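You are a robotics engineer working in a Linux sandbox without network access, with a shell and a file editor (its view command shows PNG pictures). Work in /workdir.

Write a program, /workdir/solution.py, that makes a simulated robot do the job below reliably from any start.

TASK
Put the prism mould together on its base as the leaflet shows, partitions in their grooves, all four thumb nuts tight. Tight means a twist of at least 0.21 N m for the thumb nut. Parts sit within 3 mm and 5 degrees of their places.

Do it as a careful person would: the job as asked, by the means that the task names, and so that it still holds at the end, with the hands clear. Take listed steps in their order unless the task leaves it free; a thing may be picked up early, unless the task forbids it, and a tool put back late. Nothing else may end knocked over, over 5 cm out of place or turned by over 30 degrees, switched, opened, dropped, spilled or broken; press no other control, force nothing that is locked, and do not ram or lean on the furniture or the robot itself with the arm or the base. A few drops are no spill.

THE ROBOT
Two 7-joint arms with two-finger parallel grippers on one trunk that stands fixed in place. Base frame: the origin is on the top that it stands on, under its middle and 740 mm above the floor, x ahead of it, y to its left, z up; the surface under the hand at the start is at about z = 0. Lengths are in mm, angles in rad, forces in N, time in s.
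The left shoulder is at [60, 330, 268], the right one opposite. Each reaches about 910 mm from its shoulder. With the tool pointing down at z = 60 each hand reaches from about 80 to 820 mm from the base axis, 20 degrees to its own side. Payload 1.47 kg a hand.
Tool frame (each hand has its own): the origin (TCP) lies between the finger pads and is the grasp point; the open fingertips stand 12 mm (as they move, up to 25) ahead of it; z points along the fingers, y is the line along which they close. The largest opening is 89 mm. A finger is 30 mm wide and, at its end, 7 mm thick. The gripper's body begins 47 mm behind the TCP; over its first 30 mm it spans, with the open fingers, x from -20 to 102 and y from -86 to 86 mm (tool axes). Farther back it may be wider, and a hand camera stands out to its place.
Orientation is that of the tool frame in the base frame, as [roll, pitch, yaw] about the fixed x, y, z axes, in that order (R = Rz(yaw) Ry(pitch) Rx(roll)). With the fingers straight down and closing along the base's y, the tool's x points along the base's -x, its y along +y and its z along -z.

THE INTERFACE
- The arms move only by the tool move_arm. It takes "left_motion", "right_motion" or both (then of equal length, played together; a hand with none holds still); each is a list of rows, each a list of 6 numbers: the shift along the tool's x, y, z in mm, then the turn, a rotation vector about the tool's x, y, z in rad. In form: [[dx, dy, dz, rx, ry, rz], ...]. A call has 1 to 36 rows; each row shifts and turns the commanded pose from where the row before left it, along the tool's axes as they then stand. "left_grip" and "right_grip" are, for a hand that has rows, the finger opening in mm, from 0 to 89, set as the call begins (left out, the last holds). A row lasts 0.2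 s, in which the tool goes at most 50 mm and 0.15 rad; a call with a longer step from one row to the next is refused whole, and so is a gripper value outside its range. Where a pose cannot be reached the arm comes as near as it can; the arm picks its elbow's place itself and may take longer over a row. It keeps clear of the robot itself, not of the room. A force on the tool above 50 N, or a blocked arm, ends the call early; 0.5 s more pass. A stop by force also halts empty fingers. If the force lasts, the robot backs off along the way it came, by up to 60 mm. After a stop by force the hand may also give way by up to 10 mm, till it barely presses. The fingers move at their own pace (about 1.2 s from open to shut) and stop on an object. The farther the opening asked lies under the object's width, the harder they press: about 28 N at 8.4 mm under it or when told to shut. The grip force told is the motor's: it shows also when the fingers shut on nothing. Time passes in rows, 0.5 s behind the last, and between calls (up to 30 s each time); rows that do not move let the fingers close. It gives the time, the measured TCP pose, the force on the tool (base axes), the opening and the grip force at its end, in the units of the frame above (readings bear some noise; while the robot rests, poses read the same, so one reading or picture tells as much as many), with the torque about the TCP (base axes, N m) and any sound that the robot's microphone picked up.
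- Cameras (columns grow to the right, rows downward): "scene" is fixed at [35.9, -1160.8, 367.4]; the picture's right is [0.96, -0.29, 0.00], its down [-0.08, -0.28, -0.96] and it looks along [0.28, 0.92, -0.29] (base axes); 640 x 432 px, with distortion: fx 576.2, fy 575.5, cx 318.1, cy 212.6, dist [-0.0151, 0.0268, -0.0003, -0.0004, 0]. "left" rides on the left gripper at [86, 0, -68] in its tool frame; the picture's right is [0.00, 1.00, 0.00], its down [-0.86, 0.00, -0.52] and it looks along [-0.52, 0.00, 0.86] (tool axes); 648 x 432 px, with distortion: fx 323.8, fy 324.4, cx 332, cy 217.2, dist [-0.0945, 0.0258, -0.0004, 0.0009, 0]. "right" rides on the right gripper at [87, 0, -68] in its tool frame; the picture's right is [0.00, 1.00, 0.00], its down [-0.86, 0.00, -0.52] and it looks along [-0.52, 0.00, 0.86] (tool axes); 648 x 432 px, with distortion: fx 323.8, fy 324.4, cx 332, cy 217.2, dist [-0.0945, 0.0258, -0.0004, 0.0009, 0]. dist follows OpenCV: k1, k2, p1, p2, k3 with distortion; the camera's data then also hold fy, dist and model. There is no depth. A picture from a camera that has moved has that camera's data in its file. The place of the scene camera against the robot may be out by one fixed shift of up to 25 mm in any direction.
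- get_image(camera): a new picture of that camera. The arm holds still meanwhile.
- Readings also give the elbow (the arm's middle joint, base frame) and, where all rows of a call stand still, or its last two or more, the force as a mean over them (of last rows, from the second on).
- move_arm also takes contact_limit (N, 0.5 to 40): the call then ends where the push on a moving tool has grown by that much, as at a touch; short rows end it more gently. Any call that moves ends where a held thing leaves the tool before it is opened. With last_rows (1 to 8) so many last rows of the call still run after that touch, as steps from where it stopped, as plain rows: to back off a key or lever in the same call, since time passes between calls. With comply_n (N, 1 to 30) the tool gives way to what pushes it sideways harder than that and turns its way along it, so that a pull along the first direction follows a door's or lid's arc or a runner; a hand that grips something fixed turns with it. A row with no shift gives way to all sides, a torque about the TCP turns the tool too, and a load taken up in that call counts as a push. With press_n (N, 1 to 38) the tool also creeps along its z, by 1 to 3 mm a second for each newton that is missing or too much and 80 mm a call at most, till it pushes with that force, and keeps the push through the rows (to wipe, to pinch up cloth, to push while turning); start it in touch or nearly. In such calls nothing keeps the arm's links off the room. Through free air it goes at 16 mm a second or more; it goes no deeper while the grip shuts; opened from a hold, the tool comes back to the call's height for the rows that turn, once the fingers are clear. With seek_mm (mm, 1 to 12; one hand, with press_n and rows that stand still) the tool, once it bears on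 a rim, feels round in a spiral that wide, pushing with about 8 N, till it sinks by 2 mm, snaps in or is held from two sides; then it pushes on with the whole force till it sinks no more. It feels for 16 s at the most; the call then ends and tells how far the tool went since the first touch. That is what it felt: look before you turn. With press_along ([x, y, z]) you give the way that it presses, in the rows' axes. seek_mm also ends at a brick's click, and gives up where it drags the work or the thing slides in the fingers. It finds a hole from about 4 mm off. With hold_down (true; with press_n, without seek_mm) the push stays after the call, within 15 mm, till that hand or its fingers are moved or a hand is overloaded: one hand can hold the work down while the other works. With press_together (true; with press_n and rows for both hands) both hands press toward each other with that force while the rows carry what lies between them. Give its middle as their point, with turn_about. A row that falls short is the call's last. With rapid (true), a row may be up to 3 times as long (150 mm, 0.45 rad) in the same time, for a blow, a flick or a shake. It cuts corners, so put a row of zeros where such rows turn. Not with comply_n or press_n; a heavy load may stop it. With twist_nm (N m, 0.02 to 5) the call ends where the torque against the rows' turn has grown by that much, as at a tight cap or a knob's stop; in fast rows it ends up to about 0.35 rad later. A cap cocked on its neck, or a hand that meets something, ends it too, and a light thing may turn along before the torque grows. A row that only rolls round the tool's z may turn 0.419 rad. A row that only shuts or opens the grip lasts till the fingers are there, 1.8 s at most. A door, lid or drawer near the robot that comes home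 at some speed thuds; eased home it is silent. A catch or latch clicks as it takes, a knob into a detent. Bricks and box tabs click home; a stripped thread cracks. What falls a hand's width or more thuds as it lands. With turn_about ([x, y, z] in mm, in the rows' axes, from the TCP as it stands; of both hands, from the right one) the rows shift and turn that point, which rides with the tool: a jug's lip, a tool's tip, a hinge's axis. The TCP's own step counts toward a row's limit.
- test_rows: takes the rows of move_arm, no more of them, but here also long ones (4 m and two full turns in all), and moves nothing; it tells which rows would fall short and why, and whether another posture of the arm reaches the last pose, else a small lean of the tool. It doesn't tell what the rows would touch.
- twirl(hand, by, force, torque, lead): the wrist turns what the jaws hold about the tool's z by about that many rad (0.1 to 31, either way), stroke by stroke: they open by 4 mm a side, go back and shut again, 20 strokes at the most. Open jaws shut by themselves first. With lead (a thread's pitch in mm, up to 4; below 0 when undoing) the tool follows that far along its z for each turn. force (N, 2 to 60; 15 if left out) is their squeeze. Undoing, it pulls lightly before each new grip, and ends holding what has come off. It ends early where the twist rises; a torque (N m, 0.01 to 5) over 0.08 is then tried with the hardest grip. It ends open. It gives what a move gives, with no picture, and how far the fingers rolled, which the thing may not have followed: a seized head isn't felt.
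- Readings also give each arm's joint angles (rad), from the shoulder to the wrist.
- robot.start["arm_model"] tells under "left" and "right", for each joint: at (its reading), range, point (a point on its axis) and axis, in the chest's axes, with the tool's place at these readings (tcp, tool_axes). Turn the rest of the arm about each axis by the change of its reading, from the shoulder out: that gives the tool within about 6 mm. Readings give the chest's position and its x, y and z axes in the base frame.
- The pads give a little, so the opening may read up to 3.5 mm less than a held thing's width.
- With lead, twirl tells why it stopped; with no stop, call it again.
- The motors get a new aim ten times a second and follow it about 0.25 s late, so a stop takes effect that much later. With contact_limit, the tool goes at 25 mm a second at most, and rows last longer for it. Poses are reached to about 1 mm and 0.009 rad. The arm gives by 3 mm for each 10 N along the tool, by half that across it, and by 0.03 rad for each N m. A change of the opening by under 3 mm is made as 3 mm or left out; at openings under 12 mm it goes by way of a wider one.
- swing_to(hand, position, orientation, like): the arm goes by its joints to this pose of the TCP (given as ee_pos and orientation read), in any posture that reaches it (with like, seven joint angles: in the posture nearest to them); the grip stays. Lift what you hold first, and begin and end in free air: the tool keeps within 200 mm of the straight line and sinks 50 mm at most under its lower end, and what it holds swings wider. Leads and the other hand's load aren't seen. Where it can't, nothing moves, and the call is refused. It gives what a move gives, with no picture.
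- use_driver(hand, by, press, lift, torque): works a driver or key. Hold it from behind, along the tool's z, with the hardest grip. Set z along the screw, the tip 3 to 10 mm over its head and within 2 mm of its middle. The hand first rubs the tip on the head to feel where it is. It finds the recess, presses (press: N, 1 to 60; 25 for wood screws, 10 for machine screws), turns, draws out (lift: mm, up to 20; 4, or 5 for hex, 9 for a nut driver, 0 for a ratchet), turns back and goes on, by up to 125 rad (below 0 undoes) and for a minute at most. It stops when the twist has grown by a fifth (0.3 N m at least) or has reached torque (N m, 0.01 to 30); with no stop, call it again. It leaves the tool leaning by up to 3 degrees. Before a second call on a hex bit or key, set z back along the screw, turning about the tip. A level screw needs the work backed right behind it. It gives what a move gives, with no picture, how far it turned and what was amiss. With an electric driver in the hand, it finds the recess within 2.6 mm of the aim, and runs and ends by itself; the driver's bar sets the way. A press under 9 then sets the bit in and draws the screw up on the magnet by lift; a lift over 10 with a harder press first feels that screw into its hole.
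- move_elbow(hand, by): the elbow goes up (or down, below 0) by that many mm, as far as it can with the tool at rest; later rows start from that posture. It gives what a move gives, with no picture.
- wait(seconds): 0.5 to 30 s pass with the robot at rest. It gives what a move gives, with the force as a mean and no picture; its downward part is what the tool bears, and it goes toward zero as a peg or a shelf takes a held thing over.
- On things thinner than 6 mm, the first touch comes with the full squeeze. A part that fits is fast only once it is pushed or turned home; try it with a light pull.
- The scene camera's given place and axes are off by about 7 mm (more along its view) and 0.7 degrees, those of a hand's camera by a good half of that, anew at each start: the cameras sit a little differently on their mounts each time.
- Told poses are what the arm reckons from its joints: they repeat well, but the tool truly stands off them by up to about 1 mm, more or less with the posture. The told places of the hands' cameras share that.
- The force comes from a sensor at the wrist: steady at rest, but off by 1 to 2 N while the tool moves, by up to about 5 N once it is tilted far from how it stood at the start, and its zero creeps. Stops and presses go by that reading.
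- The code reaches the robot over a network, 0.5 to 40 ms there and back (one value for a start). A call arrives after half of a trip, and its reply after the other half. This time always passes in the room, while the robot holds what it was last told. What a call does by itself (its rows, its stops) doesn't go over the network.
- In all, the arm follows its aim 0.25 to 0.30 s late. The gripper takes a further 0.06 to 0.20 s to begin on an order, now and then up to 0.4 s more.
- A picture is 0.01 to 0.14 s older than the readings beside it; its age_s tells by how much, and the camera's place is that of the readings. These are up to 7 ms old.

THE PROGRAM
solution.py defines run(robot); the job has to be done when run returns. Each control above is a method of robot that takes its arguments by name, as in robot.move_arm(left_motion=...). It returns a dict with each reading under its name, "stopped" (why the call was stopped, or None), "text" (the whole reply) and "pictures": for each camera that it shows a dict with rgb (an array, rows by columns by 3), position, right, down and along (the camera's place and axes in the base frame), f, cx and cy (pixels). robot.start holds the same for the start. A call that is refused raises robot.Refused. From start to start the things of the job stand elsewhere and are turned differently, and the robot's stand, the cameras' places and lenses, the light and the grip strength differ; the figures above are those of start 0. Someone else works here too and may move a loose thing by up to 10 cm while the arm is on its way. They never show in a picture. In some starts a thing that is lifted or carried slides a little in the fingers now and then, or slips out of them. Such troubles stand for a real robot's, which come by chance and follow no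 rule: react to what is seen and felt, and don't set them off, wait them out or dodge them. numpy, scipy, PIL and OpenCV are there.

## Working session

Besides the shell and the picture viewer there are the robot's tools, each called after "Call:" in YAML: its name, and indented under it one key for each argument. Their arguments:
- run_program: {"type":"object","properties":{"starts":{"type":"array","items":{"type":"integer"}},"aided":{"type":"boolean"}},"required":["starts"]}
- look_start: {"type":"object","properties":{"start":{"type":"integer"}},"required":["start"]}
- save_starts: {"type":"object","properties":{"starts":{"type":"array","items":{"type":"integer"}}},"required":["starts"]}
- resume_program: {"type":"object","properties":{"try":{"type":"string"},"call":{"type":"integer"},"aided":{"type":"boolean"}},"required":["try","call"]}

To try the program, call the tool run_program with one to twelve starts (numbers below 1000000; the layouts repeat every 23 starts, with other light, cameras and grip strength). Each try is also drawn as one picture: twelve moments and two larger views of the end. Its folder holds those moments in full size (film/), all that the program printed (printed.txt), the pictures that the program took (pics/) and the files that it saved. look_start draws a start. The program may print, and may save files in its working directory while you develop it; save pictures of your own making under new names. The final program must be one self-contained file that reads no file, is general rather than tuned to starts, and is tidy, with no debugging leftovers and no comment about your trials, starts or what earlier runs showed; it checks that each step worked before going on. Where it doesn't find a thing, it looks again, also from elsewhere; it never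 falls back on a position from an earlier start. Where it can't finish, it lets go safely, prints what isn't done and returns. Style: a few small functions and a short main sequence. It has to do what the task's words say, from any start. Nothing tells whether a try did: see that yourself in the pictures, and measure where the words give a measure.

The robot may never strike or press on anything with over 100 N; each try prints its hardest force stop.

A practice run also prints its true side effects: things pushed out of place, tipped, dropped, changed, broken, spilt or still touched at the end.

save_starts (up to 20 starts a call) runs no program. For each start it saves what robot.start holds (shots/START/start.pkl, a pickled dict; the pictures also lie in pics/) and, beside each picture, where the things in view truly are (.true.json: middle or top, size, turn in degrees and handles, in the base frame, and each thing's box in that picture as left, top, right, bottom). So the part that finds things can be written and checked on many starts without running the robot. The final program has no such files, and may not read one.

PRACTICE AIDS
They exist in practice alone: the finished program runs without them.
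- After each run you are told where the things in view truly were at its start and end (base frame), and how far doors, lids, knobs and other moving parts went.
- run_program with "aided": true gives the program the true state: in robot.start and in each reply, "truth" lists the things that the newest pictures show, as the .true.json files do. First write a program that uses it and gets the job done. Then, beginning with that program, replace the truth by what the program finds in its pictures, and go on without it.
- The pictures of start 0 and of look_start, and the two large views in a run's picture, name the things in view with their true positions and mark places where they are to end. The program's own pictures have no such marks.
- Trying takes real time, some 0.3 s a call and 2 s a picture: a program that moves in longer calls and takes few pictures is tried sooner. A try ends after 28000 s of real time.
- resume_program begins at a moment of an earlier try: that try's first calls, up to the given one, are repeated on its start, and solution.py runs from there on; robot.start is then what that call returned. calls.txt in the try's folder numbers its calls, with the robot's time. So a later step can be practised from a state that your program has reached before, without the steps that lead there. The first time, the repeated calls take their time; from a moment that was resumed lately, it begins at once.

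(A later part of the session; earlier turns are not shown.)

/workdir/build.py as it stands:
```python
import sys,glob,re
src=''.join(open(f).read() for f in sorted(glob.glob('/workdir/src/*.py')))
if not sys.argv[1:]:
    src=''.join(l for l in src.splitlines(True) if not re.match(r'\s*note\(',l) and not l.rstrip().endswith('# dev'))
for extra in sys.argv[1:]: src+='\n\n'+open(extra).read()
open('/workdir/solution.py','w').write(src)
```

```bash
cd /workdir && sed -n 301,600p src/f_job.py; cat src/g_main.py; cat dev/hooks.py dev/run_a.py dev/drop.py
```

```text
            fit([self.base], views, self.world, (8, 8, height_spread, 3e-4, 3e-4, 0.05), reach=reach, lens=self.hand.lens)

    def find_leaflet(self, views):
        """Finds the leaflet, which stands in the arms' way, anew; if need be from elsewhere."""
        self.world[:] = [thing for thing in self.world if thing.shape is not LEAFLET]
        for spots in ((), FAR):
            if not self.loose(LEAFLET):
                views = views + self.survey(self.base.pose, spots)
                poses = by_colour(LEAFLET, views, self.world, self.base.place, 450, 1)
                self.world += detect(LEAFLET, poses, views, self.world, 1)

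    def search(self, shape, views):
        """Looks for the missing parts of a shape, and more closely where one was last seen."""
        poses, count, before = [], self.missing(shape), self.last_seen.get(shape)
        if before is not None:
            close = self.survey(pose(before[:3, 3] * (1, 1, 0)), CLOSE)
            poses, views = list(by_edges(shape, close, self.world, before[:3, 3])), close + views
        poses += by_colour(shape, views, self.world, self.base.place, 660, count)
        for thing in detect(shape, poses, views, self.world, count):
            if before is not None and not thing.upright:
                thing.pose = toppled(thing, before)
            self.world.append(thing)

    def take_stock(self, views):
        """Checks the loose parts against the pictures and looks for the missing ones, if need be from elsewhere."""
        for thing in [t for shape in GRASPS for t in self.loose(shape)]:
            if thing.doubted or confirm(thing, views, self.world) < 0.6:
                self.world.remove(thing)
                self.last_seen[thing.shape] = thing.pose
        for spots in ((), FAR):
            if any(map(self.missing, GRASPS)):
                views = views + self.survey(self.base.pose, spots)
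            for shape in filter(self.missing, (HOPPER, PLATE, PARTITION, SLEEVE, NUT)):
                self.search(shape, views)
            note('stock', [(t.shape.name[:3] + '_' * (not t.upright), *t.place[:2].round().astype(int).tolist(), *([round(t.place[2]), t.pose[2, :3]] if t.shape in self.last_seen else [])) for t in self.world[4:] if t not in self.mould])

    def get_bearings(self):
        self.find_base()
        hand = self.use(min(self.hands, key=lambda h: norm(h.arm.foot - self.base.place)))
        views = self.survey(self.base.pose, NEAR)
        self.calibrate(views, 0.01)
        self.find_leaflet(views)
        first = np.arctan2(hand.tool[1, 0], hand.tool[0, 0]) + np.pi
        close = [hand.look_at(self.base.place, 330, first + turn + np.array([0, -0.3, 0.3]), leans)
                 for turn, leans in ((0, (0.6, 0.3)), (1.57, (0.1, 0.4)), (3.14, (0.5, 0.2)), (4.71, (0.1, 0.4)))]
        self.calibrate(views + [view for view in close if view], 2)
        self.find_leaflet(views)
        self.take_stock(views)
        self.yard = cv2.convexHull(np.float32([t.place[:2] for t in self.world if t.shape in (BASE, *GRASPS)]))

    def see_mould(self, view):
        before = self.base.pose  # dev
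        if fit(self.mould, [view], self.world, (1.5, 1.5, 0.5, 3e-4, 3e-4, 0.004), reach=4) < 0.4:
            raise Trouble('the mould is not where it was')
        note('mould', SHARE[0], before, self.base.pose)
        for plate in self.mould[1:3] if len(self.mould) < 7 else []:
            fit([plate], [view], self.world, (0.4, 0.2, 0.1, 1e-4, 1e-4, 0.002), reach=2.5)

    def target(self, shape, seat):
        """Where a part has to go: by the base, or for a partition by the grooves as they stand."""
        T = self.base.pose @ seat
        if shape is PARTITION:
            ends = [min((apply(inv(T) @ plate.pose, np.array([x, 3, 0])) for x in GROOVES), key=lambda p: abs(p[1]))
                    for plate in self.mould[1:3]]
            T = T @ pose((ends[0] + ends[1]) / 2 * (1, 1, 0), (ends[0] - ends[1])[1] / (ends[0] - ends[1])[0] * Z)
        return T

    def insert(self, T, depth):
        """Lowers the held part by a depth to the tool's pose T, and eases it in where it catches."""
        hand = self.hand
        hand.settle(moved(T, (depth + 8) * Z))
        note('aimed', hand.tool, moved(T, (depth + 8) * Z), hand.read('wrist_force'), hand.read('moment'))
        weight = hand.bears()
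        for level in steps(-3.5, min(11.5, depth - 2.5), 3):
            for radius in (1.5, 2.2, 3, 0):
                touched = hand.lower(T[2, 3] + depth - level, 10)
                if weight - hand.bears() < 1.2 and not touched or not radius:
                    break
                note('level', level, touched, hand.tool, moved(T, (depth - level) * Z), weight - hand.bears(), hand.read('wrist_force'), hand.read('moment'))
                hand.wiggle(radius)
        for _ in range(3):
            hand.lower(T[2, 3] - 7, 8)
            note('felt', (hand.tool - T)[:3, 3], hand.read('wrist_force'), hand.read('moment'))
            if (hand.tool - T)[2, 3] < 2.5:
                return
            hand.wiggle(1)
        see_slide(hand, hand.look())

    def is_seated(self, thing, T, view):
        """Whether a picture shows the part at its place T; if so, it joins the mould."""
        guesses = [Thing(thing.shape, moved(T, rise * Z)) for rise in (0, 4, 8)]
        shares = [fit([guess], [view], [t for t in self.world if t is not thing], (0.7, 0.7, 0.2, 0.002, 0.002, 0.005), reach=3)
                  for guess in guesses]
        note('placed', np.array(shares), T, guesses[0].pose)
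        seated = shares[0] > max(0.6, max(shares) - 0.05) and norm(guesses[0].place - T[:3, 3]) < 2.8
        if seated:
            thing.pose = guesses[0].pose
            self.mould.append(thing)
        return seated

    def put(self, trip, seat):
        """Puts the part that is carried over its seat into it; tells whether it is seen to sit there."""
        hand, thing = self.hand, trip.thing
        turn = pose(turn=turn_of(inv(self.base.pose @ seat) @ trip.end)[2] * Z)
        depth = (FLOOR + PLATE.height if thing.shape is PARTITION else STUD_TOP) - seat[2, 3]
        for _ in range(2):
            hand.move(moved(trip.route[-1], (depth + 22) * Z))
            view = hand.look()
            see_slide(hand, view), self.see_mould(view)
            self.insert(self.target(thing.shape, seat) @ turn @ inv(hand.hold), depth)
            if (thing.pose - self.base.pose @ seat)[2, 3] < max(3, depth / 4):
                break
        else:
            raise Trouble(f"the {thing.shape.name} doesn't go into its place")
        hand.let_go(8)
        thing.pose = self.target(thing.shape, seat) @ turn
        hand.move(moved(hand.tool, 35 * Z))
        hand.move(moved(hand.tool, 35 * Z), grip=89)
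        view = hand.look()
        self.see_mould(view)
        return self.is_seated(thing, self.target(thing.shape, seat) @ turn, view)

    def inside_yard(self, place):
        """How far a place lies within the part of the table on which the things of the job stood at first."""
        return cv2.pointPolygonTest(self.yard, place[:2].tolist(), True)

    def free_spots(self, thing, near):
        """Free poses for a part to stand at, the nearest to a place first."""
        places = near * (1, 1, 0) + np.mgrid[-300:301:25, -300:301:25, :1].reshape(3, -1).T
        places = [p for p in places if self.inside_yard(p) > -20 and 240 < norm(p - self.hand.arm.foot) < 620]
        yaws, count = ([0], 8) if thing.shape in ROUND else (ALL_ROUND, 40)
        poses = (pose(place, yaw * Z) for place in sorted(places, key=lambda p: norm(p - near)) for yaw in yaws)
        return list(itertools.islice((T for T in poses if gap_around(thing, T, self.world) > 18), count))

    def put_aside(self, thing, grasps, near):
        """Stands a part on a free spot of the table near a place."""
        self.hand.way_to_rest = pick(self.hand, [thing], grasps, self.free_spots(thing, near)).route[-2:]
        self.hand.set_down()

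    def stand_up(self, thing):
        if thing.shape in ROUND:
            self.put_aside(thing, fallen_grasps(thing.shape), thing.place)
        else:
            hand_over(self.hand, self.helper, thing, self.free_spots(thing, 340 * X))

    def drag_merit(self, thing, shift):
        """How much room and how handy a distance a part would gain by a shift, if nothing is in its way."""
        gaps = [gap_around(thing, moved(thing.pose, s * shift), self.world) for s in steps(0, 1, 10 / norm(shift))]
        distance = norm((thing.place + shift - self.hand.arm.foot)[:2])
        return (min(gaps[-1], 35) + 10 * min(0, min(gaps) - min(gaps[0] - 1, 4)) - 0.03 * norm(shift)
                - 0.4 * abs(np.clip(distance, 300, 620) - distance) + 0.5 * min(0, self.inside_yard(thing.place + shift)))

    def make_room(self, thing):
        """Drags out a part that can't be taken where it rests; where it is hemmed in, a neighbour goes first."""
        shifts = [far * np.array([np.cos(a), np.sin(a), 0]) for far in (35, 70, 140, 220) for a in ALL_ROUND]
        shifts = sorted(shifts, key=lambda shift: -self.drag_merit(thing, shift))[:3]
        if gap_around(thing, moved(thing.pose, shifts[0]), self.world) < 12:
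            others = [t for shape in GRASPS for t in self.loose(shape) if t.upright and t is not thing]
            for gap, other in cheapest((gap_around(thing, thing.pose, [t]), t) for t in others):
                if gap < 30:
                    away = (other.place - thing.place) / norm(other.place - thing.place)
                    with contextlib.suppress(OutOfReach):
                        return self.put_aside(other, top_grasps(other.shape), other.place + 150 * away)
        for hand, shift in itertools.product((self.hand, self.helper), shifts):
            if hand is self.helper:
                self.hand.park()
            if drag(hand, thing, shift):
                return None
        raise Trouble(f'the {thing.shape.name} is out of reach')

    def clear_hands(self):
        """Sets down what the hands hold, and draws them back."""
        for hand in sorted(self.hands, key=lambda h: h.held is not None):
            if hand.held:
                hand.move(moved(hand.tool, max(2, CARRY_HEIGHT - hand.held.shape.lowest(hand.held.pose)) * Z))
                hand.set_down()
            elif hand.tool[2, 3] < TRAVEL_HEIGHT - 10:
                hand.let_go(10)
                hand.move(back(hand.tool, 45), moved(back(hand.tool, 45), 20 * Z))
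            hand.move(hand.above(hand.tool), grip=89)
            if hand is not self.hand:
                hand.park()

    def find_in_seat(self, shape, seat):
        """Whether a part that went out of sight sits in its seat."""
        view = self.missing(shape) and self.hand.look_at(apply(self.base.pose, seat[:3, 3]), 280)
        thing = Thing(shape, self.target(shape, seat))
        if view and self.is_seated(thing, thing.pose, view):
            self.world.append(thing)
        return thing in self.mould

    def advance(self, shape, seat):
        """Brings a part of a shape into the seat, or one step nearer to that; tells whether it sits there."""
        fallen = [thing for thing in self.loose(shape) if not thing.upright]
        standing = [thing for thing in self.loose(shape) if thing.upright]
        in_the_way = [thing for thing in fallen + standing if max(overlap(thing, part) for part in self.mould) > -4]
        things = in_the_way[:1] or standing or fallen[:1]
        if not things:
            raise Trouble(f'no {shape.name} is seen')
        try:
            if things[0].upright:
                return self.put(pick(self.hand, things, top_grasps(shape), [self.base.pose @ seat]), seat)
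            self.stand_up(things[0])
        except OutOfReach:
            if self.hand.held:
                raise
            self.make_room(things[0])
        return False

    def persist(self, step, tries, aim):
        """Repeats a step until it tells that it has worked; after a try that hasn't, the hands are cleared first."""
        for attempt in range(tries):
            try:
                if attempt:
                    self.clear_hands()
                if step(attempt > 0):
                    return self.hand.move(self.hand.above(self.hand.tool))
            except Trouble as trouble:
                note('TROUBLE', trouble, self.hand.tool[:3, 3].round(), self.hand.state['clock'], self.hand.look() and '')
                print(f'Setback: {trouble}.')
        raise Trouble(f'could not {aim}')

    def mount(self, shape, seat):
        def step(again):
            if again:
                self.take_stock(self.survey(self.base.pose, NEAR))
            return self.find_in_seat(shape, seat) or self.advance(shape, seat)

        self.persist(step, 12, f'put the {shape.name} in its place')

    def reach_for_nut(self, nut):
        """Brings the fingers round a nut on its stud, where the wrist has room for a stroke."""
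        hand, (width, depth, *_) = self.hand, GRASPS[NUT]
        grips = [grasp_at(width, downward(heading, 0, nut.place + (NUT.height - depth) * Z)).pose for heading in ALL_ROUND]
        routes = [way_down(hand, T) + [T @ pose(turn=k * STROKE / 3 * Z) for k in (1, 2, 3)] for T in grips]
        hand.grip(width + 14)
        route = routes[hand.enter(routes, hand.plan(routes, width + 14))]
        hand.move(route[1])
        before, view = nut.place, hand.look()
        self.see_mould(view)
        fit([nut], [view], self.world, (1, 1, 0.1, 0.002, 0.002, 0.005), reach=4)
        hand.reach_round(nut, moved(route[2], nut.place - before))

    def snug(self):
        """Twists the nut between the fingers in small steps; gives the highest twist that it withstood."""
        hand, twists = self.hand, [0]
        zero = hand.twist()
        hand.grip(0)
        while len(twists) < 22 and twists[-1] < 1.5 * TIGHT:
            hand.roll(0.05, 1, 1)
            twists.append(hand.twist() - zero)
        note('snug', np.array(twists))
        return max(twists)

    def unwind(self, nut, start):
        """Opens the fingers and rolls them back to their start on the nut, which has gone down with the turn."""
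        hand = self.hand
        hand.let_go(9)
        turned = turn_of(inv(nut.pose @ start) @ hand.tool)[2]
        nut.pose = moved(nut.pose, -min(turned * PITCH / (2 * np.pi), nut.place[2] - self.base.place[2] - NUT_HOME) * Z)
        hand.roll(-turned, 7, 1)
        hand.move(nut.pose @ start)
        note('unwound', turned, nut.place[2] - self.base.place[2] - NUT_HOME, hand.tool, nut.pose @ start)

    def screw_down(self, nut):
        """Runs a nut down stroke by stroke until it bears, and twists it; tells whether it is tight."""
        hand = self.hand
        self.reach_for_nut(nut)
        start = inv(nut.pose) @ hand.tool
        for _ in range(24):
            hand.grip(0)
            if abs(hand.opening - GRASPS[NUT][0]) > 3:
                raise Trouble('the fingers missed the thumb nut')
            if hand.roll(STROKE, 10, 0.12):
                self.unwind(nut, start)
                if self.snug() > 1.2 * TIGHT:
                    hand.let_go(9)
                    hand.move(moved(hand.tool, 60 * Z))
                    return True
            self.unwind(nut, start)
        return False

    def tighten(self, nut):
        self.persist(lambda again: self.screw_down(nut), 3, 'tighten the thumb nut')

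    def stand_back(self):
        """Leaves the hands empty and clear of the work."""
        for _ in range(3):
            with contextlib.suppress(Trouble):
                return self.clear_hands()
        return print('The hands could not be drawn back.')


def run(robot):
    job = Job(robot)
    try:
        job.get_bearings()
        for shape, seat in SEATS:
            job.mount(shape, seat)
            if shape is NUT:
                job.tighten(job.mould[-1])
        print('The mould is together and its four thumb nuts are tight.')
    except Trouble as trouble:
        left = [shape.name for shape, _ in SEATS[len(job.mould[1:]):]]
        print(f'Not done: {trouble}. Parts not mounted: {", ".join(left) or "none"}.')
    finally:
        job.stand_back()
import pickle as _pk, time as _tm, zlib as _zl
np.set_printoptions(suppress=True, linewidth=200, precision=2)
VIEWS=[]
def log(*a):
    with open('log.txt','a') as f: print(*a,file=f)
_look=Hand.look
def look2(self):
    v=_look(self); v.no=len(VIEWS)
    VIEWS.append(dict(pic=v.data,side=self.side,tool=self.tool,opening=self.opening,error=self.lens.error.copy(),table=self.lens.table,clock=self.state['clock'],
        world=[(t.shape.name,t.pose.copy()) for t in self.world if t.shape.name!='gripper'],held=self.held and self.world.index(self.held)))
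    return v
Hand.look=look2
_sd=Hand.swing_directly
def sd2(self,q,*a):
    c=self.state['clock']; q0=self.read('joint angles'); ok=_sd(self,q,*a)
    log('   swing',self.side,'ok' if ok else 'REFUSED',q,self.tool[:3,3].round(),'dev %.2f'%np.abs(self.read('joint angles')-q).max(),'dq %.2f t %.1f'%(np.abs(q-q0).max(),self.state['clock']-c)); return ok
Hand.swing_directly=sd2
def dump(**extra):
    _pk.dump(dict(views=VIEWS,**extra),open('views.pkl','wb'))
def note(*a):
    out=[]; a=list(a)
    while a:
        x=a.pop(0)
        if getattr(x,'shape',None)==(4,4) and a and getattr(a[0],'shape',None)==(4,4):
            y=a.pop(0); d=inv(x)@y; out.append('D%s r%s'%(np.round(d[:3,3],2),np.round(turn_of(d)*1000,1)))
        elif isinstance(x,(float,np.floating)): out.append('%.2f'%x)
        else: out.append(str(x))
    log('[v%d c%d]'%(len(VIEWS)-1,CALLS[0]),*out)
CALLS=[0]
def counted(robot):
    class R:
        def __getattr__(s,n):
            f=getattr(robot,n)
            if n in ('start','Refused'): return f
            def g(*a,**k):
                r=f(*a,**k); CALLS[0]+=1; return r
            return g
    return R()
def snapshot(job,name):
    _pk.dump(dict(call=CALLS[0],world=[(t.shape.name,t.pose) for t in job.world],mould=[job.world.index(t) for t in job.mould],
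       yard=job.yard,side=job.hand.side,lens=[(h.lens.error,h.lens.table) for h in job.hands],held=job.hand.held and job.world.index(job.hand.held),hold=job.hand.hold,
       start={k:v for k,v in job.hand.robot.start.items() if k!='pictures'}),open('snap_%s.pkl'%name,'wb'))
    log('#### snapshot',name,'call',CALLS[0],'clock',job.hand.state['clock'])
def restore(robot,path):
    S=_pk.load(open(path,'rb')); SH={s.name:s for s in globals().values() if isinstance(s,Shape)}
    for k,v in S['start'].items(): robot.start.setdefault(k,v)
    now=dict(robot.start); 
    for k in ('arm_model','chest axes','chest position'): robot.start[k]=S['start'][k]
    job=Job(robot); job.world[:]=[Thing(SH[n],T) for n,T in S['world']]; job.mould=[job.world[k] for k in S['mould']]; job.base=job.mould[0]
    for h,(e,t) in zip(job.hands,S['lens']): h.lens.error,h.lens.table=e,t
    job.yard=S['yard'] if 'yard' in S else cv2.convexHull(np.float32([p[:2] for p in S['homes']])); job.hand=[h for h in job.hands if h.side==S['side']][0]
    if S['held']: job.hand.held,job.hand.hold=job.world[S['held']],S['hold']
    CALLS[0]=S['call']; job.hand.play([STILL])
    return job
SHARE=[0]; _fit=fit
def fit(*a,**k):
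    SHARE[0]=_fit(*a,**k); return SHARE[0]
TIGHTEN=True
LAST=15
def go(job,first):
    t=_tm.time()
    try:
        if first is None: job.get_bearings()
        for k,(shape,seat) in list(enumerate(SEATS))[first or 0:LAST]:
            snapshot(job,str(k))
            job.mount(shape,seat)
            if shape is NUT and TIGHTEN: job.tighten(job.mould[-1])
        print('DONE')
    except Trouble as e: print('GAVE UP',e)
    finally: dump(); print('real %.0f s'%(_tm.time()-t))
def run(robot): go(Job(counted(robot)),None)
# dev only: opens the fingers part-way through a carry, to practise the recovery
import json as _js
def run(robot):
    job=Job(counted(robot)); job.get_bearings()
    rng=np.random.default_rng(int(abs(job.hand.lens.error[0,3])*1e4))
    done=set(); _move=Hand.move
    def move(self,*goals,grip=None):
        if self.held and len(goals)==8 and self is job.hand and plan.get(K[0]) and K[0] not in done:
            done.add(K[0]); dense=[T for a,b in zip(goals,goals[1:]) for T in between(a,b,8)]
            near=[i for i,T in enumerate(dense) if BASE.bounds.distance(apply(inv(job.base.pose),(T@self.hold)[:3,3]*(1,1,0)+8*Z))<(30 if self.held.shape not in ROUND else 5) and norm((T-goals[-1])[:2,3])>12]
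            i=rng.choice(near); _move(self,*goals[:i//8+1],dense[i])
            log('#### DROP',self.held.shape.name,self.held.place.round())
            self.grip(self.opening+12); lost,self.held=self.held,None; lost.doubted=True; self.play([STILL]*3); raise Trouble('dropped on purpose')
        return _move(self,*goals,grip=grip)
    Hand.move=move; K=[0]
    plan={int(rng.integers(0,2)):1,int(rng.integers(2,6)):1,6:1}
    try:
        for k,(shape,seat) in enumerate(SEATS[:7]):
            K[0]=k; snapshot(job,str(k)); job.mount(shape,seat)
        print('DONE')
    except Trouble as e: print('GAVE UP',e)
    finally: dump()
TRIES=5
```

```bash
cd /workdir && cp solution.py old/solution_clean_a.py && rm -rf old/src_032 && cp -r src old/src_032 && python3 build.py dev/hooks.py dev/run_a.py && df -h . | tail -1 && du -sh runs
```

```text
/dev/vda        252G  5.4G   76G   7% /
3.9G	runs
```

Call:
run_program:
  starts: [100,101,102,103,104,105,106,107,108,109,110,111]

```text
start 100: the program ran to its end; ended at 459 s after 339 calls; force stops 0; side effects: none; picture: runs/032_start100/film.png
truly, at the start (base frame, mm): grooved end plate middle [253.0, -61.0, 20.0], turned 86.0 degrees; mould partition middle [368.0, -10.0, 20.0], turned -73.0 degrees; mould partition middle [479.0, -86.0, 20.0], turned -98.0 degrees; mould partition middle [368.0, -135.0, 20.0], turned -90.0 degrees; mould partition middle [376.0, -184.0, 20.0], turned -96.0 degrees; filling hopper middle [315.0, -623.0, 13.0], turned -88.0 degrees; spacer sleeve middle [449.0, -609.0, 13.0], turned -96.0 degrees; spacer sleeve middle [589.0, -612.0, 13.0], turned -81.0 degrees; spacer sleeve middle [504.0, -722.0, 13.0], turned -95.0 degrees; spacer sleeve middle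 [461.0, -664.0, 13.0], turned -112.0 degrees; thumb nut middle [146.0, -489.0, 8.0], turned -96.0 degrees; thumb nut middle [79.0, -550.0, 8.0], turned -63.0 degrees; thumb nut middle [153.0, -622.0, 8.0], turned -123.0 degrees; thumb nut middle [87.0, -727.0, 8.0], turned -62.0 degrees; leaflet middle [574.0, -343.0, 133.0], turned -90.0 degrees; tie bolt middle [480.0, 293.0, 98.0], turned -90.0 degrees
truly, at the end (base frame, mm): grooved end plate middle [119.0, -112.0, 20.0], turned -110.0 degrees; grooved end plate middle [253.0, -61.0, 20.0], turned 86.0 degrees; mould partition middle [368.0, -10.0, 20.0], turned -73.0 degrees; mould partition middle [479.0, -86.0, 20.0], turned -98.0 degrees; mould partition middle [368.0, -135.0, 20.0], turned -90.0 degrees; mould partition middle [376.0, -184.0, 20.0], turned -96.0 degrees; filling hopper middle [315.0, -623.0, 13.0], turned -88.0 degrees; spacer sleeve middle [449.0, -609.0, 13.0], turned -96.0 degrees; spacer sleeve middle [589.0, -612.0, 13.0], turned -81.0 degrees; spacer sleeve middle [504.0, -722.0, 13.0], turned -95.0 degrees; spacer sleeve middle [461.0, -664.0, 13.0], turned -112.0 degrees; thumb nut middle [146.0, -489.0, 8.0], turned -96.0 degrees; thumb nut middle [79.0, -550.0, 8.0], turned -63.0 degrees; thumb nut middle [153.0, -622.0, 8.0], turned -123.0 degrees; thumb nut middle [87.0, -727.0, 8.0], turned -62.0 degrees; tie bolt middle [420.0, 293.0, 98.0], turned -90.0 degrees
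Setback: the right arm finds no way there.
Setback: the right arm finds no way there.
Setback: the right arm finds no way there.
Setback: the right arm finds no way there.
Setback: the right arm finds no way there.
Setback: the right arm finds no way there.
Setback: the right arm finds no way there.
Setback: the right arm finds no way there.
Setback: the right arm finds no way there.
Setback: the right arm finds no way there.
Setback: the right arm finds no way there.
Setback: the right arm finds no way there.
GAVE UP could not put the end plate in its place
real 575 s

start 101: the program ran to its end; ended at 1191 s after 800 calls; force stops 0; side effects: none; picture: runs/032_start101/film.png
truly, at the start (base frame, mm): grooved end plate middle [204.0, -17.0, 20.0], turned -88.0 degrees; grooved end plate middle [253.0, -16.0, 20.0], turned 92.0 degrees; mould partition middle [376.0, 39.0, 20.0], turned -107.0 degrees; mould partition middle [388.0, -30.0, 20.0], turned -93.0 degrees; mould partition middle [324.0, -173.0, 20.0], turned -93.0 degrees; mould partition middle [364.0, -101.0, 20.0], turned -82.0 degrees; filling hopper middle [316.0, -569.0, 13.0], turned -89.0 degrees; spacer sleeve middle [440.0, -506.0, 13.0], turned -90.0 degrees; spacer sleeve middle [481.0, -603.0, 13.0], turned -112.0 degrees; spacer sleeve middle [592.0, -568.0, 13.0], turned -98.0 degrees; spacer sleeve middle [462.0, -558.0, 13.0], turned -77.0 degrees; thumb nut middle [131.0, -511.0, 8.0], turned -56.0 degrees; thumb nut middle [134.0, -566.0, 8.0], turned -77.0 degrees; thumb nut middle [84.0, -597.0, 8.0], turned -77.0 degrees; thumb nut middle [166.0, -642.0, 8.0], turned -57.0 degrees; leaflet middle [570.0, -300.0, 133.0], turned -91.0 degrees
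truly, at the end (base frame, mm): grooved end plate middle [224.0, -320.0, 35.0], turned -90.0 degrees; grooved end plate middle [396.0, -320.0, 35.0], turned 90.0 degrees; mould partition middle [311.0, -245.0, 35.0], turned -90.0 degrees; mould partition middle [310.0, -295.0, 35.0], turned -90.0 degrees; mould partition middle [311.0, -394.0, 35.0], turned -90.0 degrees; mould partition middle [311.0, -345.0, 35.0], turned -90.0 degrees; filling hopper middle [311.0, -320.0, 68.0], turned 90.0 degrees; spacer sleeve middle [224.0, -224.0, 74.0], turned 29.0 degrees; spacer sleeve middle [395.0, -417.0, 74.0], turned -83.0 degrees; spacer sleeve middle [396.0, -223.0, 74.0], turned 51.0 degrees; spacer sleeve middle [224.0, -417.0, 74.0], turned -24.0 degrees; thumb nut middle [224.0, -224.0, 95.0], turned 29.0 degrees; thumb nut middle [224.0, -416.0, 95.0], turned -21.0 degrees; thumb nut middle [396.0, -224.0, 95.0], turned 8.0 degrees; thumb nut middle [396.0, -416.0, 95.0], turned -29.0 degrees; leaflet middle [570.0, -300.0, 133.0], turned -91.0 degrees
DONE
real 2327 s

start 102: the program ran to its end; ended at 1357 s after 908 calls; force stops 0; side effects: none; picture: runs/032_start102/film.png
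truly, at the start (base frame, mm): grooved end plate middle [90.0, -177.0, 20.0], turned -59.0 degrees; grooved end plate middle [241.0, -65.0, 20.0], turned 81.0 degrees; mould partition middle [387.0, -43.0, 20.0], turned -95.0 degrees; mould partition middle [368.0, -93.0, 20.0], turned -97.0 degrees; mould partition middle [367.0, -142.0, 20.0], turned -93.0 degrees; mould partition middle [361.0, -212.0, 20.0], turned -96.0 degrees; filling hopper middle [330.0, -681.0, 13.0], turned -92.0 degrees; spacer sleeve middle [400.0, -531.0, 13.0], turned -94.0 degrees; spacer sleeve middle [471.0, -653.0, 13.0], turned -76.0 degrees; spacer sleeve middle [515.0, -670.0, 13.0], turned -99.0 degrees; spacer sleeve middle [553.0, -605.0, 13.0], turned -100.0 degrees; thumb nut middle [142.0, -556.0, 8.0], turned -125.0 degrees; thumb nut middle [194.0, -527.0, 8.0], turned -94.0 degrees; thumb nut middle [67.0, -592.0, 8.0], turned -79.0 degrees; thumb nut middle [79.0, -672.0, 8.0], turned -74.0 degrees; tie bolt middle [480.0, 293.0, 98.0], turned -90.0 degrees
truly, at the end (base frame, mm): grooved end plate middle [396.0, -370.0, 35.0], turned 90.0 degrees; grooved end plate middle [223.0, -370.0, 35.0], turned -90.0 degrees; mould partition middle [310.0, -296.0, 35.0], turned -90.0 degrees; mould partition middle [309.0, -345.0, 35.0], turned -90.0 degrees; mould partition middle [311.0, -395.0, 35.0], turned 90.0 degrees; mould partition middle [309.0, -445.0, 35.0], turned 90.0 degrees; filling hopper middle [311.0, -370.0, 68.0], turned -90.0 degrees; spacer sleeve middle [224.0, -274.0, 74.0], turned -64.0 degrees; spacer sleeve middle [224.0, -466.0, 74.0], turned 14.0 degrees; spacer sleeve middle [396.0, -466.0, 74.0], turned -98.0 degrees; spacer sleeve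 middle [396.0, -274.0, 74.0], turned 45.0 degrees; thumb nut middle [224.0, -466.0, 95.0], turned -101.0 degrees; thumb nut middle [224.0, -274.0, 95.0], turned -12.0 degrees; thumb nut middle [396.0, -466.0, 95.0], turned -23.0 degrees; thumb nut middle [396.0, -274.0, 95.0], turned 10.0 degrees; leaflet middle [571.0, -366.0, 133.0], turned -92.0 degrees
Setback: the hopper is not where it was.
Setback: the sleeve slipped out of the fingers.
DONE
real 2564 s

start 103: the program ran to its end; ended at 1588 s after 1065 calls; force stops 0; side effects: none; picture: runs/032_start103/film.png
truly, at the start (base frame, mm): grooved end plate middle [163.0, -89.0, 20.0], turned -93.0 degrees; grooved end plate middle [218.0, -71.0, 20.0], turned 88.0 degrees; mould partition middle [336.0, -42.0, 20.0], turned -98.0 degrees; mould partition middle [431.0, -89.0, 20.0], turned -86.0 degrees; mould partition middle [358.0, -137.0, 20.0], turned -85.0 degrees; mould partition middle [365.0, -212.0, 20.0], turned -93.0 degrees; filling hopper middle [339.0, -681.0, 13.0], turned -92.0 degrees; spacer sleeve middle [468.0, -597.0, 13.0], turned -120.0 degrees; spacer sleeve middle [555.0, -608.0, 13.0], turned -103.0 degrees; spacer sleeve middle [604.0, -666.0, 13.0], turned -94.0 degrees; spacer sleeve middle [492.0, -677.0, 13.0], turned -107.0 degrees; thumb nut middle [64.0, -435.0, 8.0], turned -89.0 degrees; thumb nut middle [143.0, -612.0, 8.0], turned -123.0 degrees; thumb nut middle [163.0, -671.0, 8.0], turned -72.0 degrees; thumb nut middle [169.0, -758.0, 8.0], turned -72.0 degrees; leaflet middle [565.0, -330.0, 133.0], turned -91.0 degrees
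truly, at the end (base frame, mm): grooved end plate middle [224.0, -370.0, 35.0], turned -90.0 degrees; grooved end plate middle [396.0, -370.0, 35.0], turned 90.0 degrees; mould partition middle [310.0, -295.0, 35.0], turned -90.0 degrees; mould partition middle [310.0, -344.0, 35.0], turned -90.0 degrees; mould partition middle [310.0, -395.0, 35.0], turned 90.0 degrees; mould partition middle [309.0, -445.0, 35.0], turned 90.0 degrees; filling hopper middle [310.0, -370.0, 68.0], turned -90.0 degrees; spacer sleeve middle [397.0, -466.0, 74.0], turned -75.0 degrees; spacer sleeve middle [395.0, -274.0, 74.0], turned -64.0 degrees; thumb nut middle [396.0, -274.0, 95.0], turned 41.0 degrees; thumb nut middle [396.0, -466.0, 95.0], turned -14.0 degrees; leaflet middle [565.0, -330.0, 133.0], turned -91.0 degrees; mould base middle [310.0, -370.0, 51.0], turned -90.0 degrees; tie bolt middle [360.0, 293.0, 98.0], turned -90.0 degrees; leaflet middle [776.0, -380.0, 133.0], turned 90.0 degrees; tie bolt middle [420.0, 293.0, 98.0], turned -90.0 degrees
Setback: the thumb nut slipped out of the fingers.
Setback: the thumb nut is not where it was.
Setback: the thumb nut slipped out of the fingers.
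Setback: the thumb nut is not where it was.
DONE
real 2888 s

start 104: the program ran to its end; ended at 1537 s after 1015 calls; force stops 0; side effects: none; picture: runs/032_start104/film.png
truly, at the start (base frame, mm): mould partition middle [470.0, -16.0, 20.0], turned -71.0 degrees; mould partition middle [413.0, -90.0, 20.0], turned -82.0 degrees; mould partition middle [357.0, -136.0, 20.0], turned -87.0 degrees; mould partition middle [334.0, -192.0, 20.0], turned -83.0 degrees; filling hopper middle [322.0, -642.0, 13.0], turned -91.0 degrees; spacer sleeve middle [479.0, -613.0, 13.0], turned -81.0 degrees; spacer sleeve middle [558.0, -620.0, 13.0], turned -107.0 degrees; spacer sleeve middle [503.0, -686.0, 13.0], turned -81.0 degrees; spacer sleeve middle [457.0, -655.0, 13.0], turned -103.0 degrees; thumb nut middle [167.0, -556.0, 8.0], turned -76.0 degrees; thumb nut middle [76.0, -567.0, 8.0], turned -113.0 degrees; thumb nut middle [178.0, -653.0, 8.0], turned -102.0 degrees; thumb nut middle [107.0, -690.0, 8.0], turned -64.0 degrees; tie bolt middle [480.0, 293.0, 98.0], turned -90.0 degrees; tie bolt middle [420.0, 293.0, 98.0], turned -90.0 degrees; tie bolt middle [360.0, 293.0, 98.0], turned -90.0 degrees
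truly, at the end (base frame, mm): grooved end plate middle [396.0, -370.0, 35.0], turned 90.0 degrees; grooved end plate middle [224.0, -371.0, 35.0], turned -90.0 degrees; mould partition middle [310.0, -296.0, 35.0], turned -90.0 degrees; mould partition middle [311.0, -346.0, 35.0], turned -90.0 degrees; mould partition middle [310.0, -396.0, 35.0], turned -90.0 degrees; mould partition middle [310.0, -446.0, 35.0], turned -90.0 degrees; filling hopper middle [310.0, -371.0, 68.0], turned -90.0 degrees; spacer sleeve middle [224.0, -275.0, 74.0], turned 8.0 degrees; spacer sleeve middle [395.0, -275.0, 74.0], turned -157.0 degrees; spacer sleeve middle [396.0, -467.0, 74.0], turned -83.0 degrees; spacer sleeve middle [223.0, -466.0, 74.0], turned -11.0 degrees; thumb nut middle [224.0, -274.0, 95.0], turned -25.0 degrees; thumb nut middle [396.0, -466.0, 95.0], turned -53.0 degrees; thumb nut middle [224.0, -466.0, 95.0], turned -78.0 degrees; thumb nut middle [396.0, -274.0, 95.0], turned 20.0 degrees; leaflet middle [574.0, -341.0, 133.0], turned -90.0 degrees
Setback: the end plate slipped out of the fingers.
Setback: the fingers missed the hopper.
Setback: the sleeve slipped out of the fingers.
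DONE
real 2642 s

start 105: the simulator could not run this start; take another

start 106: the program ran to its end; ended at 1595 s after 1055 calls; force stops 0; side effects: none; picture: runs/032_start106/film.png
truly, at the start (base frame, mm): grooved end plate middle [165.0, -13.0, 20.0], turned -69.0 degrees; grooved end plate middle [249.0, 6.0, 20.0], turned 93.0 degrees; mould partition middle [407.0, 103.0, 20.0], turned -73.0 degrees; mould partition middle [378.0, 36.0, 20.0], turned -84.0 degrees; mould partition middle [384.0, -10.0, 20.0], turned -85.0 degrees; mould partition middle [368.0, -88.0, 20.0], turned -90.0 degrees; filling hopper middle [320.0, -531.0, 13.0], turned -92.0 degrees; spacer sleeve middle [461.0, -499.0, 13.0], turned -70.0 degrees; spacer sleeve middle [467.0, -567.0, 13.0], turned -97.0 degrees; spacer sleeve middle [511.0, -592.0, 13.0], turned -69.0 degrees; spacer sleeve middle [535.0, -498.0, 13.0], turned -110.0 degrees; thumb nut middle [108.0, -415.0, 8.0], turned -58.0 degrees; thumb nut middle [150.0, -498.0, 8.0], turned -80.0 degrees; thumb nut middle [80.0, -519.0, 8.0], turned -95.0 degrees; thumb nut middle [89.0, -615.0, 8.0], turned -102.0 degrees; leaflet middle [568.0, -253.0, 133.0], turned -91.0 degrees
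truly, at the end (base frame, mm): grooved end plate middle [223.0, -270.0, 35.0], turned -90.0 degrees; grooved end plate middle [396.0, -270.0, 35.0], turned 90.0 degrees; mould partition middle [310.0, -195.0, 35.0], turned -90.0 degrees; mould partition middle [309.0, -245.0, 35.0], turned -90.0 degrees; mould partition middle [309.0, -295.0, 35.0], turned -90.0 degrees; mould partition middle [309.0, -345.0, 35.0], turned -90.0 degrees; filling hopper middle [310.0, -270.0, 68.0], turned -90.0 degrees; spacer sleeve middle [225.0, -174.0, 74.0], turned -9.0 degrees; spacer sleeve middle [395.0, -175.0, 74.0], turned -57.0 degrees; spacer sleeve middle [223.0, -367.0, 74.0], turned -40.0 degrees; spacer sleeve middle [396.0, -367.0, 74.0], turned -76.0 degrees; thumb nut middle [396.0, -174.0, 95.0], turned -14.0 degrees; thumb nut middle [224.0, -174.0, 95.0], turned 36.0 degrees; thumb nut middle [224.0, -366.0, 95.0], turned -38.0 degrees; thumb nut middle [396.0, -366.0, 95.0], turned -72.0 degrees; leaflet middle [568.0, -253.0, 133.0], turned -91.0 degrees
Setback: the sleeve slipped out of the fingers.
DONE
real 3026 s

start 107: the program ran to its end; ended at 1178 s after 777 calls; force stops 0; side effects: none; picture: runs/032_start107/film.png
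truly, at the start (base frame, mm): grooved end plate middle [158.0, -188.0, 20.0], turned -84.0 degrees; grooved end plate middle [228.0, -63.0, 20.0], turned 76.0 degrees; mould partition middle [412.0, -23.0, 20.0], turned -86.0 degrees; mould partition middle [408.0, -79.0, 20.0], turned -92.0 degrees; mould partition middle [384.0, -147.0, 20.0], turned -86.0 degrees; mould partition middle [310.0, -201.0, 20.0], turned -98.0 degrees; filling hopper middle [332.0, -626.0, 13.0], turned -94.0 degrees; spacer sleeve middle [472.0, -590.0, 13.0], turned -96.0 degrees; spacer sleeve middle [510.0, -659.0, 13.0], turned -80.0 degrees; spacer sleeve middle [561.0, -638.0, 13.0], turned -87.0 degrees; spacer sleeve middle [515.0, -597.0, 13.0], turned -62.0 degrees; thumb nut middle [168.0, -474.0, 8.0], turned -102.0 degrees; thumb nut middle [90.0, -545.0, 8.0], turned -74.0 degrees; thumb nut middle [159.0, -630.0, 8.0], turned -77.0 degrees; thumb nut middle [118.0, -715.0, 8.0], turned -99.0 degrees; leaflet middle [579.0, -350.0, 133.0], turned -90.0 degrees
truly, at the end (base frame, mm): grooved end plate middle [224.0, -370.0, 35.0], turned -90.0 degrees; grooved end plate middle [396.0, -370.0, 35.0], turned 90.0 degrees; mould partition middle [310.0, -295.0, 35.0], turned -90.0 degrees; mould partition middle [309.0, -345.0, 35.0], turned -90.0 degrees; mould partition middle [310.0, -394.0, 35.0], turned -90.0 degrees; mould partition middle [309.0, -445.0, 35.0], turned -90.0 degrees; filling hopper middle [310.0, -370.0, 68.0], turned -90.0 degrees; spacer sleeve middle [224.0, -274.0, 74.0], turned -6.0 degrees; spacer sleeve middle [396.0, -275.0, 74.0], turned -117.0 degrees; thumb nut middle [224.0, -274.0, 95.0], turned 8.0 degrees; thumb nut middle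 [396.0, -466.0, 95.0], turned -51.0 degrees; thumb nut middle [396.0, -274.0, 95.0], turned 13.0 degrees; leaflet middle [579.0, -350.0, 133.0], turned -90.0 degrees; mould base middle [310.0, -370.0, 51.0], turned -90.0 degrees; tie bolt middle [360.0, 293.0, 98.0], turned -90.0 degrees; leaflet middle [776.0, -380.0, 133.0], turned 90.0 degrees
DONE
real 2305 s

start 108: the program ran to its end; ended at 1172 s after 793 calls; force stops 0; side effects: none; picture: runs/032_start108/film.png
truly, at the start (base frame, mm): grooved end plate middle [144.0, -153.0, 20.0], turned -86.0 degrees; grooved end plate middle [218.0, -87.0, 20.0], turned 108.0 degrees; mould partition middle [388.0, 4.0, 20.0], turned -84.0 degrees; mould partition middle [376.0, -79.0, 20.0], turned -102.0 degrees; mould partition middle [374.0, -143.0, 20.0], turned -88.0 degrees; mould partition middle [330.0, -218.0, 20.0], turned -93.0 degrees; filling hopper middle [332.0, -680.0, 13.0], turned -86.0 degrees; spacer sleeve middle [382.0, -540.0, 13.0], turned -102.0 degrees; spacer sleeve middle [507.0, -666.0, 13.0], turned -125.0 degrees; spacer sleeve middle [482.0, -738.0, 13.0], turned -77.0 degrees; spacer sleeve middle [468.0, -658.0, 13.0], turned -104.0 degrees; thumb nut middle [155.0, -452.0, 8.0], turned -118.0 degrees; thumb nut middle [84.0, -550.0, 8.0], turned -116.0 degrees; thumb nut middle [176.0, -595.0, 8.0], turned -102.0 degrees; thumb nut middle [71.0, -657.0, 8.0], turned -56.0 degrees; tie bolt middle [480.0, 293.0, 98.0], turned -90.0 degrees
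truly, at the end (base frame, mm): grooved end plate middle [223.0, -370.0, 35.0], turned -90.0 degrees; grooved end plate middle [396.0, -370.0, 35.0], turned 90.0 degrees; mould partition middle [310.0, -295.0, 35.0], turned -90.0 degrees; mould partition middle [311.0, -345.0, 35.0], turned -90.0 degrees; mould partition middle [311.0, -395.0, 35.0], turned -90.0 degrees; mould partition middle [311.0, -445.0, 35.0], turned -90.0 degrees; filling hopper middle [310.0, -370.0, 68.0], turned -90.0 degrees; spacer sleeve middle [224.0, -274.0, 74.0], turned -73.0 degrees; spacer sleeve middle [395.0, -274.0, 74.0], turned -16.0 degrees; thumb nut middle [224.0, -274.0, 95.0], turned -23.0 degrees; thumb nut middle [396.0, -274.0, 95.0], turned 29.0 degrees; leaflet middle [579.0, -350.0, 133.0], turned -90.0 degrees; mould base middle [310.0, -370.0, 51.0], turned -90.0 degrees; tie bolt middle [360.0, 293.0, 98.0], turned -90.0 degrees; leaflet middle [776.0, -380.0, 133.0], turned 90.0 degrees; tie bolt middle [420.0, 293.0, 98.0], turned -90.0 degrees
DONE
real 2358 s

start 109: the program ran to its end; ended at 1007 s after 613 calls; force stops 1, the hardest at 58 N; side effects: pm wall1 is still touched; picture: runs/032_start109/film.png
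truly, at the start (base frame, mm): mould partition middle [431.0, -6.0, 20.0], turned -113.0 degrees; mould partition middle [428.0, -85.0, 20.0], turned -80.0 degrees; mould partition middle [349.0, -139.0, 20.0], turned -90.0 degrees; mould partition middle [354.0, -202.0, 20.0], turned -88.0 degrees; filling hopper middle [325.0, -640.0, 13.0], turned -98.0 degrees; spacer sleeve middle [465.0, -621.0, 13.0], turned -85.0 degrees; spacer sleeve middle [565.0, -594.0, 13.0], turned -86.0 degrees; spacer sleeve middle [525.0, -702.0, 13.0], turned -82.0 degrees; spacer sleeve middle [521.0, -644.0, 13.0], turned -107.0 degrees; thumb nut middle [84.0, -419.0, 8.0], turned -113.0 degrees; thumb nut middle [178.0, -576.0, 8.0], turned -98.0 degrees; thumb nut middle [62.0, -628.0, 8.0], turned -102.0 degrees; thumb nut middle [178.0, -767.0, 8.0], turned -124.0 degrees; tie bolt middle [480.0, 293.0, 98.0], turned -90.0 degrees; tie bolt middle [420.0, 293.0, 98.0], turned -90.0 degrees; tie bolt middle [360.0, 293.0, 98.0], turned -90.0 degrees
truly, at the end (base frame, mm): grooved end plate middle [409.0, -342.0, 35.0], turned 98.0 degrees; grooved end plate middle [238.0, -365.0, 35.0], turned -82.0 degrees; mould partition middle [431.0, -6.0, 20.0], turned -113.0 degrees; mould partition middle [309.0, -345.0, 97.0], turned -90.0 degrees; mould partition middle [326.0, -378.0, 35.0], turned 98.0 degrees; mould partition middle [335.0, -428.0, 35.0], turned -82.0 degrees; filling hopper middle [325.0, -640.0, 13.0], turned -98.0 degrees; spacer sleeve middle [465.0, -621.0, 13.0], turned -85.0 degrees; spacer sleeve middle [565.0, -594.0, 13.0], turned -86.0 degrees; spacer sleeve middle [525.0, -702.0, 13.0], turned -82.0 degrees; spacer sleeve middle [521.0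, -644.0, 13.0], turned -107.0 degrees; thumb nut middle [62.0, -628.0, 8.0], turned -102.0 degrees; thumb nut middle [178.0, -767.0, 8.0], turned -124.0 degrees; mould base middle [324.0, -353.0, 51.0], turned -82.0 degrees; leaflet middle [571.0, -350.0, 133.0], turned -92.0 degrees; tie bolt middle [360.0, 293.0, 98.0], turned -90.0 degrees
Setback: the right hand didn't get there.
Setback: the right hand was stopped on its way (stopped in row 12 (right hand): the force on the tool passed its limit at 58 N (the readings are from after the stop); the commanded pose is now the measured one).
Setback: the mould is not where it was.
Setback: the mould is not where it was.
Setback: the mould is not where it was.
Setback: the mould is not where it was.
Setback: the mould is not where it was.
Setback: the mould is not where it was.
Setback: the mould is not where it was.
Setback: the mould is not where it was.
Setback: the mould is not where it was.
Setback: the mould is not where it was.
GAVE UP could not put the partition in its place
real 1235 s

start 110: the program ran to its end; ended at 1291 s after 846 calls; force stops 0; side effects: none; picture: runs/032_start110/film.png
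truly, at the start (base frame, mm): grooved end plate middle [160.0, -112.0, 20.0], turned 92.0 degrees; mould partition middle [327.0, 1.0, 20.0], turned -74.0 degrees; mould partition middle [375.0, -60.0, 20.0], turned -94.0 degrees; mould partition middle [367.0, -142.0, 20.0], turned -89.0 degrees; mould partition middle [272.0, -182.0, 20.0], turned -88.0 degrees; filling hopper middle [319.0, -633.0, 13.0], turned -92.0 degrees; spacer sleeve middle [445.0, -618.0, 13.0], turned -87.0 degrees; spacer sleeve middle [517.0, -649.0, 13.0], turned -75.0 degrees; spacer sleeve middle [491.0, -729.0, 13.0], turned -63.0 degrees; spacer sleeve middle [467.0, -685.0, 13.0], turned -93.0 degrees; thumb nut middle [116.0, -548.0, 8.0], turned -91.0 degrees; thumb nut middle [175.0, -568.0, 8.0], turned -85.0 degrees; thumb nut middle [106.0, -605.0, 8.0], turned -109.0 degrees; thumb nut middle [220.0, -776.0, 8.0], turned -86.0 degrees; leaflet middle [565.0, -363.0, 133.0], turned -91.0 degrees; tie bolt middle [480.0, 293.0, 98.0], turned -90.0 degrees
truly, at the end (base frame, mm): grooved end plate middle [396.0, -370.0, 35.0], turned 90.0 degrees; grooved end plate middle [224.0, -370.0, 35.0], turned -90.0 degrees; mould partition middle [309.0, -345.0, 35.0], turned -90.0 degrees; mould partition middle [311.0, -295.0, 35.0], turned 90.0 degrees; mould partition middle [309.0, -445.0, 35.0], turned -90.0 degrees; mould partition middle [310.0, -395.0, 35.0], turned -90.0 degrees; filling hopper middle [311.0, -370.0, 68.0], turned -90.0 degrees; spacer sleeve middle [224.0, -274.0, 74.0], turned 33.0 degrees; spacer sleeve middle [396.0, -465.0, 74.0], turned -38.0 degrees; spacer sleeve middle [396.0, -275.0, 74.0], turned -8.0 degrees; spacer sleeve middle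 [224.0, -467.0, 74.0], turned -8.0 degrees; thumb nut middle [224.0, -466.0, 95.0], turned -142.0 degrees; thumb nut middle [224.0, -274.0, 95.0], turned -29.0 degrees; thumb nut middle [396.0, -466.0, 95.0], turned -21.0 degrees; thumb nut middle [396.0, -274.0, 95.0], turned 0.0 degrees; leaflet middle [565.0, -363.0, 133.0], turned -91.0 degrees
DONE
real 2351 s

start 111: the program ran to its end; ended at 595 s after 409 calls; force stops 0; side effects: none; picture: runs/032_start111/film.png
truly, at the start (base frame, mm): grooved end plate middle [97.0, -158.0, 20.0], turned -63.0 degrees; grooved end plate middle [191.0, -132.0, 20.0], turned 92.0 degrees; mould partition middle [343.0, -32.0, 20.0], turned -99.0 degrees; mould partition middle [429.0, -91.0, 20.0], turned -81.0 degrees; mould partition middle [365.0, -227.0, 20.0], turned -87.0 degrees; mould partition middle [305.0, -168.0, 20.0], turned -88.0 degrees; filling hopper middle [328.0, -645.0, 13.0], turned -86.0 degrees; spacer sleeve middle [460.0, -604.0, 13.0], turned -93.0 degrees; spacer sleeve middle [466.0, -651.0, 13.0], turned -95.0 degrees; spacer sleeve middle [547.0, -653.0, 13.0], turned -116.0 degrees; spacer sleeve middle [498.0, -611.0, 13.0], turned -93.0 degrees; thumb nut middle [147.0, -456.0, 8.0], turned -87.0 degrees; thumb nut middle [145.0, -563.0, 8.0], turned -82.0 degrees; thumb nut middle [76.0, -579.0, 8.0], turned -55.0 degrees; thumb nut middle [174.0, -693.0, 8.0], turned -113.0 degrees; leaflet middle [566.0, -349.0, 133.0], turned -91.0 degrees
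truly, at the end (base frame, mm): grooved end plate middle [396.0, -370.0, 35.0], turned 90.0 degrees; grooved end plate middle [223.0, -370.0, 35.0], turned -90.0 degrees; mould partition middle [310.0, -295.0, 35.0], turned -90.0 degrees; mould partition middle [310.0, -345.0, 35.0], turned -90.0 degrees; mould partition middle [310.0, -395.0, 35.0], turned -90.0 degrees; mould partition middle [310.0, -445.0, 35.0], turned -90.0 degrees; filling hopper middle [310.0, -370.0, 68.0], turned -90.0 degrees; spacer sleeve middle [224.0, -275.0, 74.0], turned -38.0 degrees; spacer sleeve middle [223.0, -466.0, 74.0], turned -98.0 degrees; spacer sleeve middle [397.0, -274.0, 74.0], turned -53.0 degrees; spacer sleeve middle [396.0, -467.0, 74.0], turned -37.0 degrees; thumb nut middle [224.0, -274.0, 102.0], turned 3.0 degrees; thumb nut middle [145.0, -563.0, 8.0], turned -82.0 degrees; thumb nut middle [76.0, -579.0, 8.0], turned -55.0 degrees; thumb nut middle [174.0, -693.0, 8.0], turned -113.0 degrees; mould base middle [310.0, -370.0, 51.0], turned -90.0 degrees
Setback: the right arm finds no way there.
Setback: the right arm finds no way there.
Setback: the right arm finds no way there.
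GAVE UP could not tighten the thumb nut
real 808 s
```

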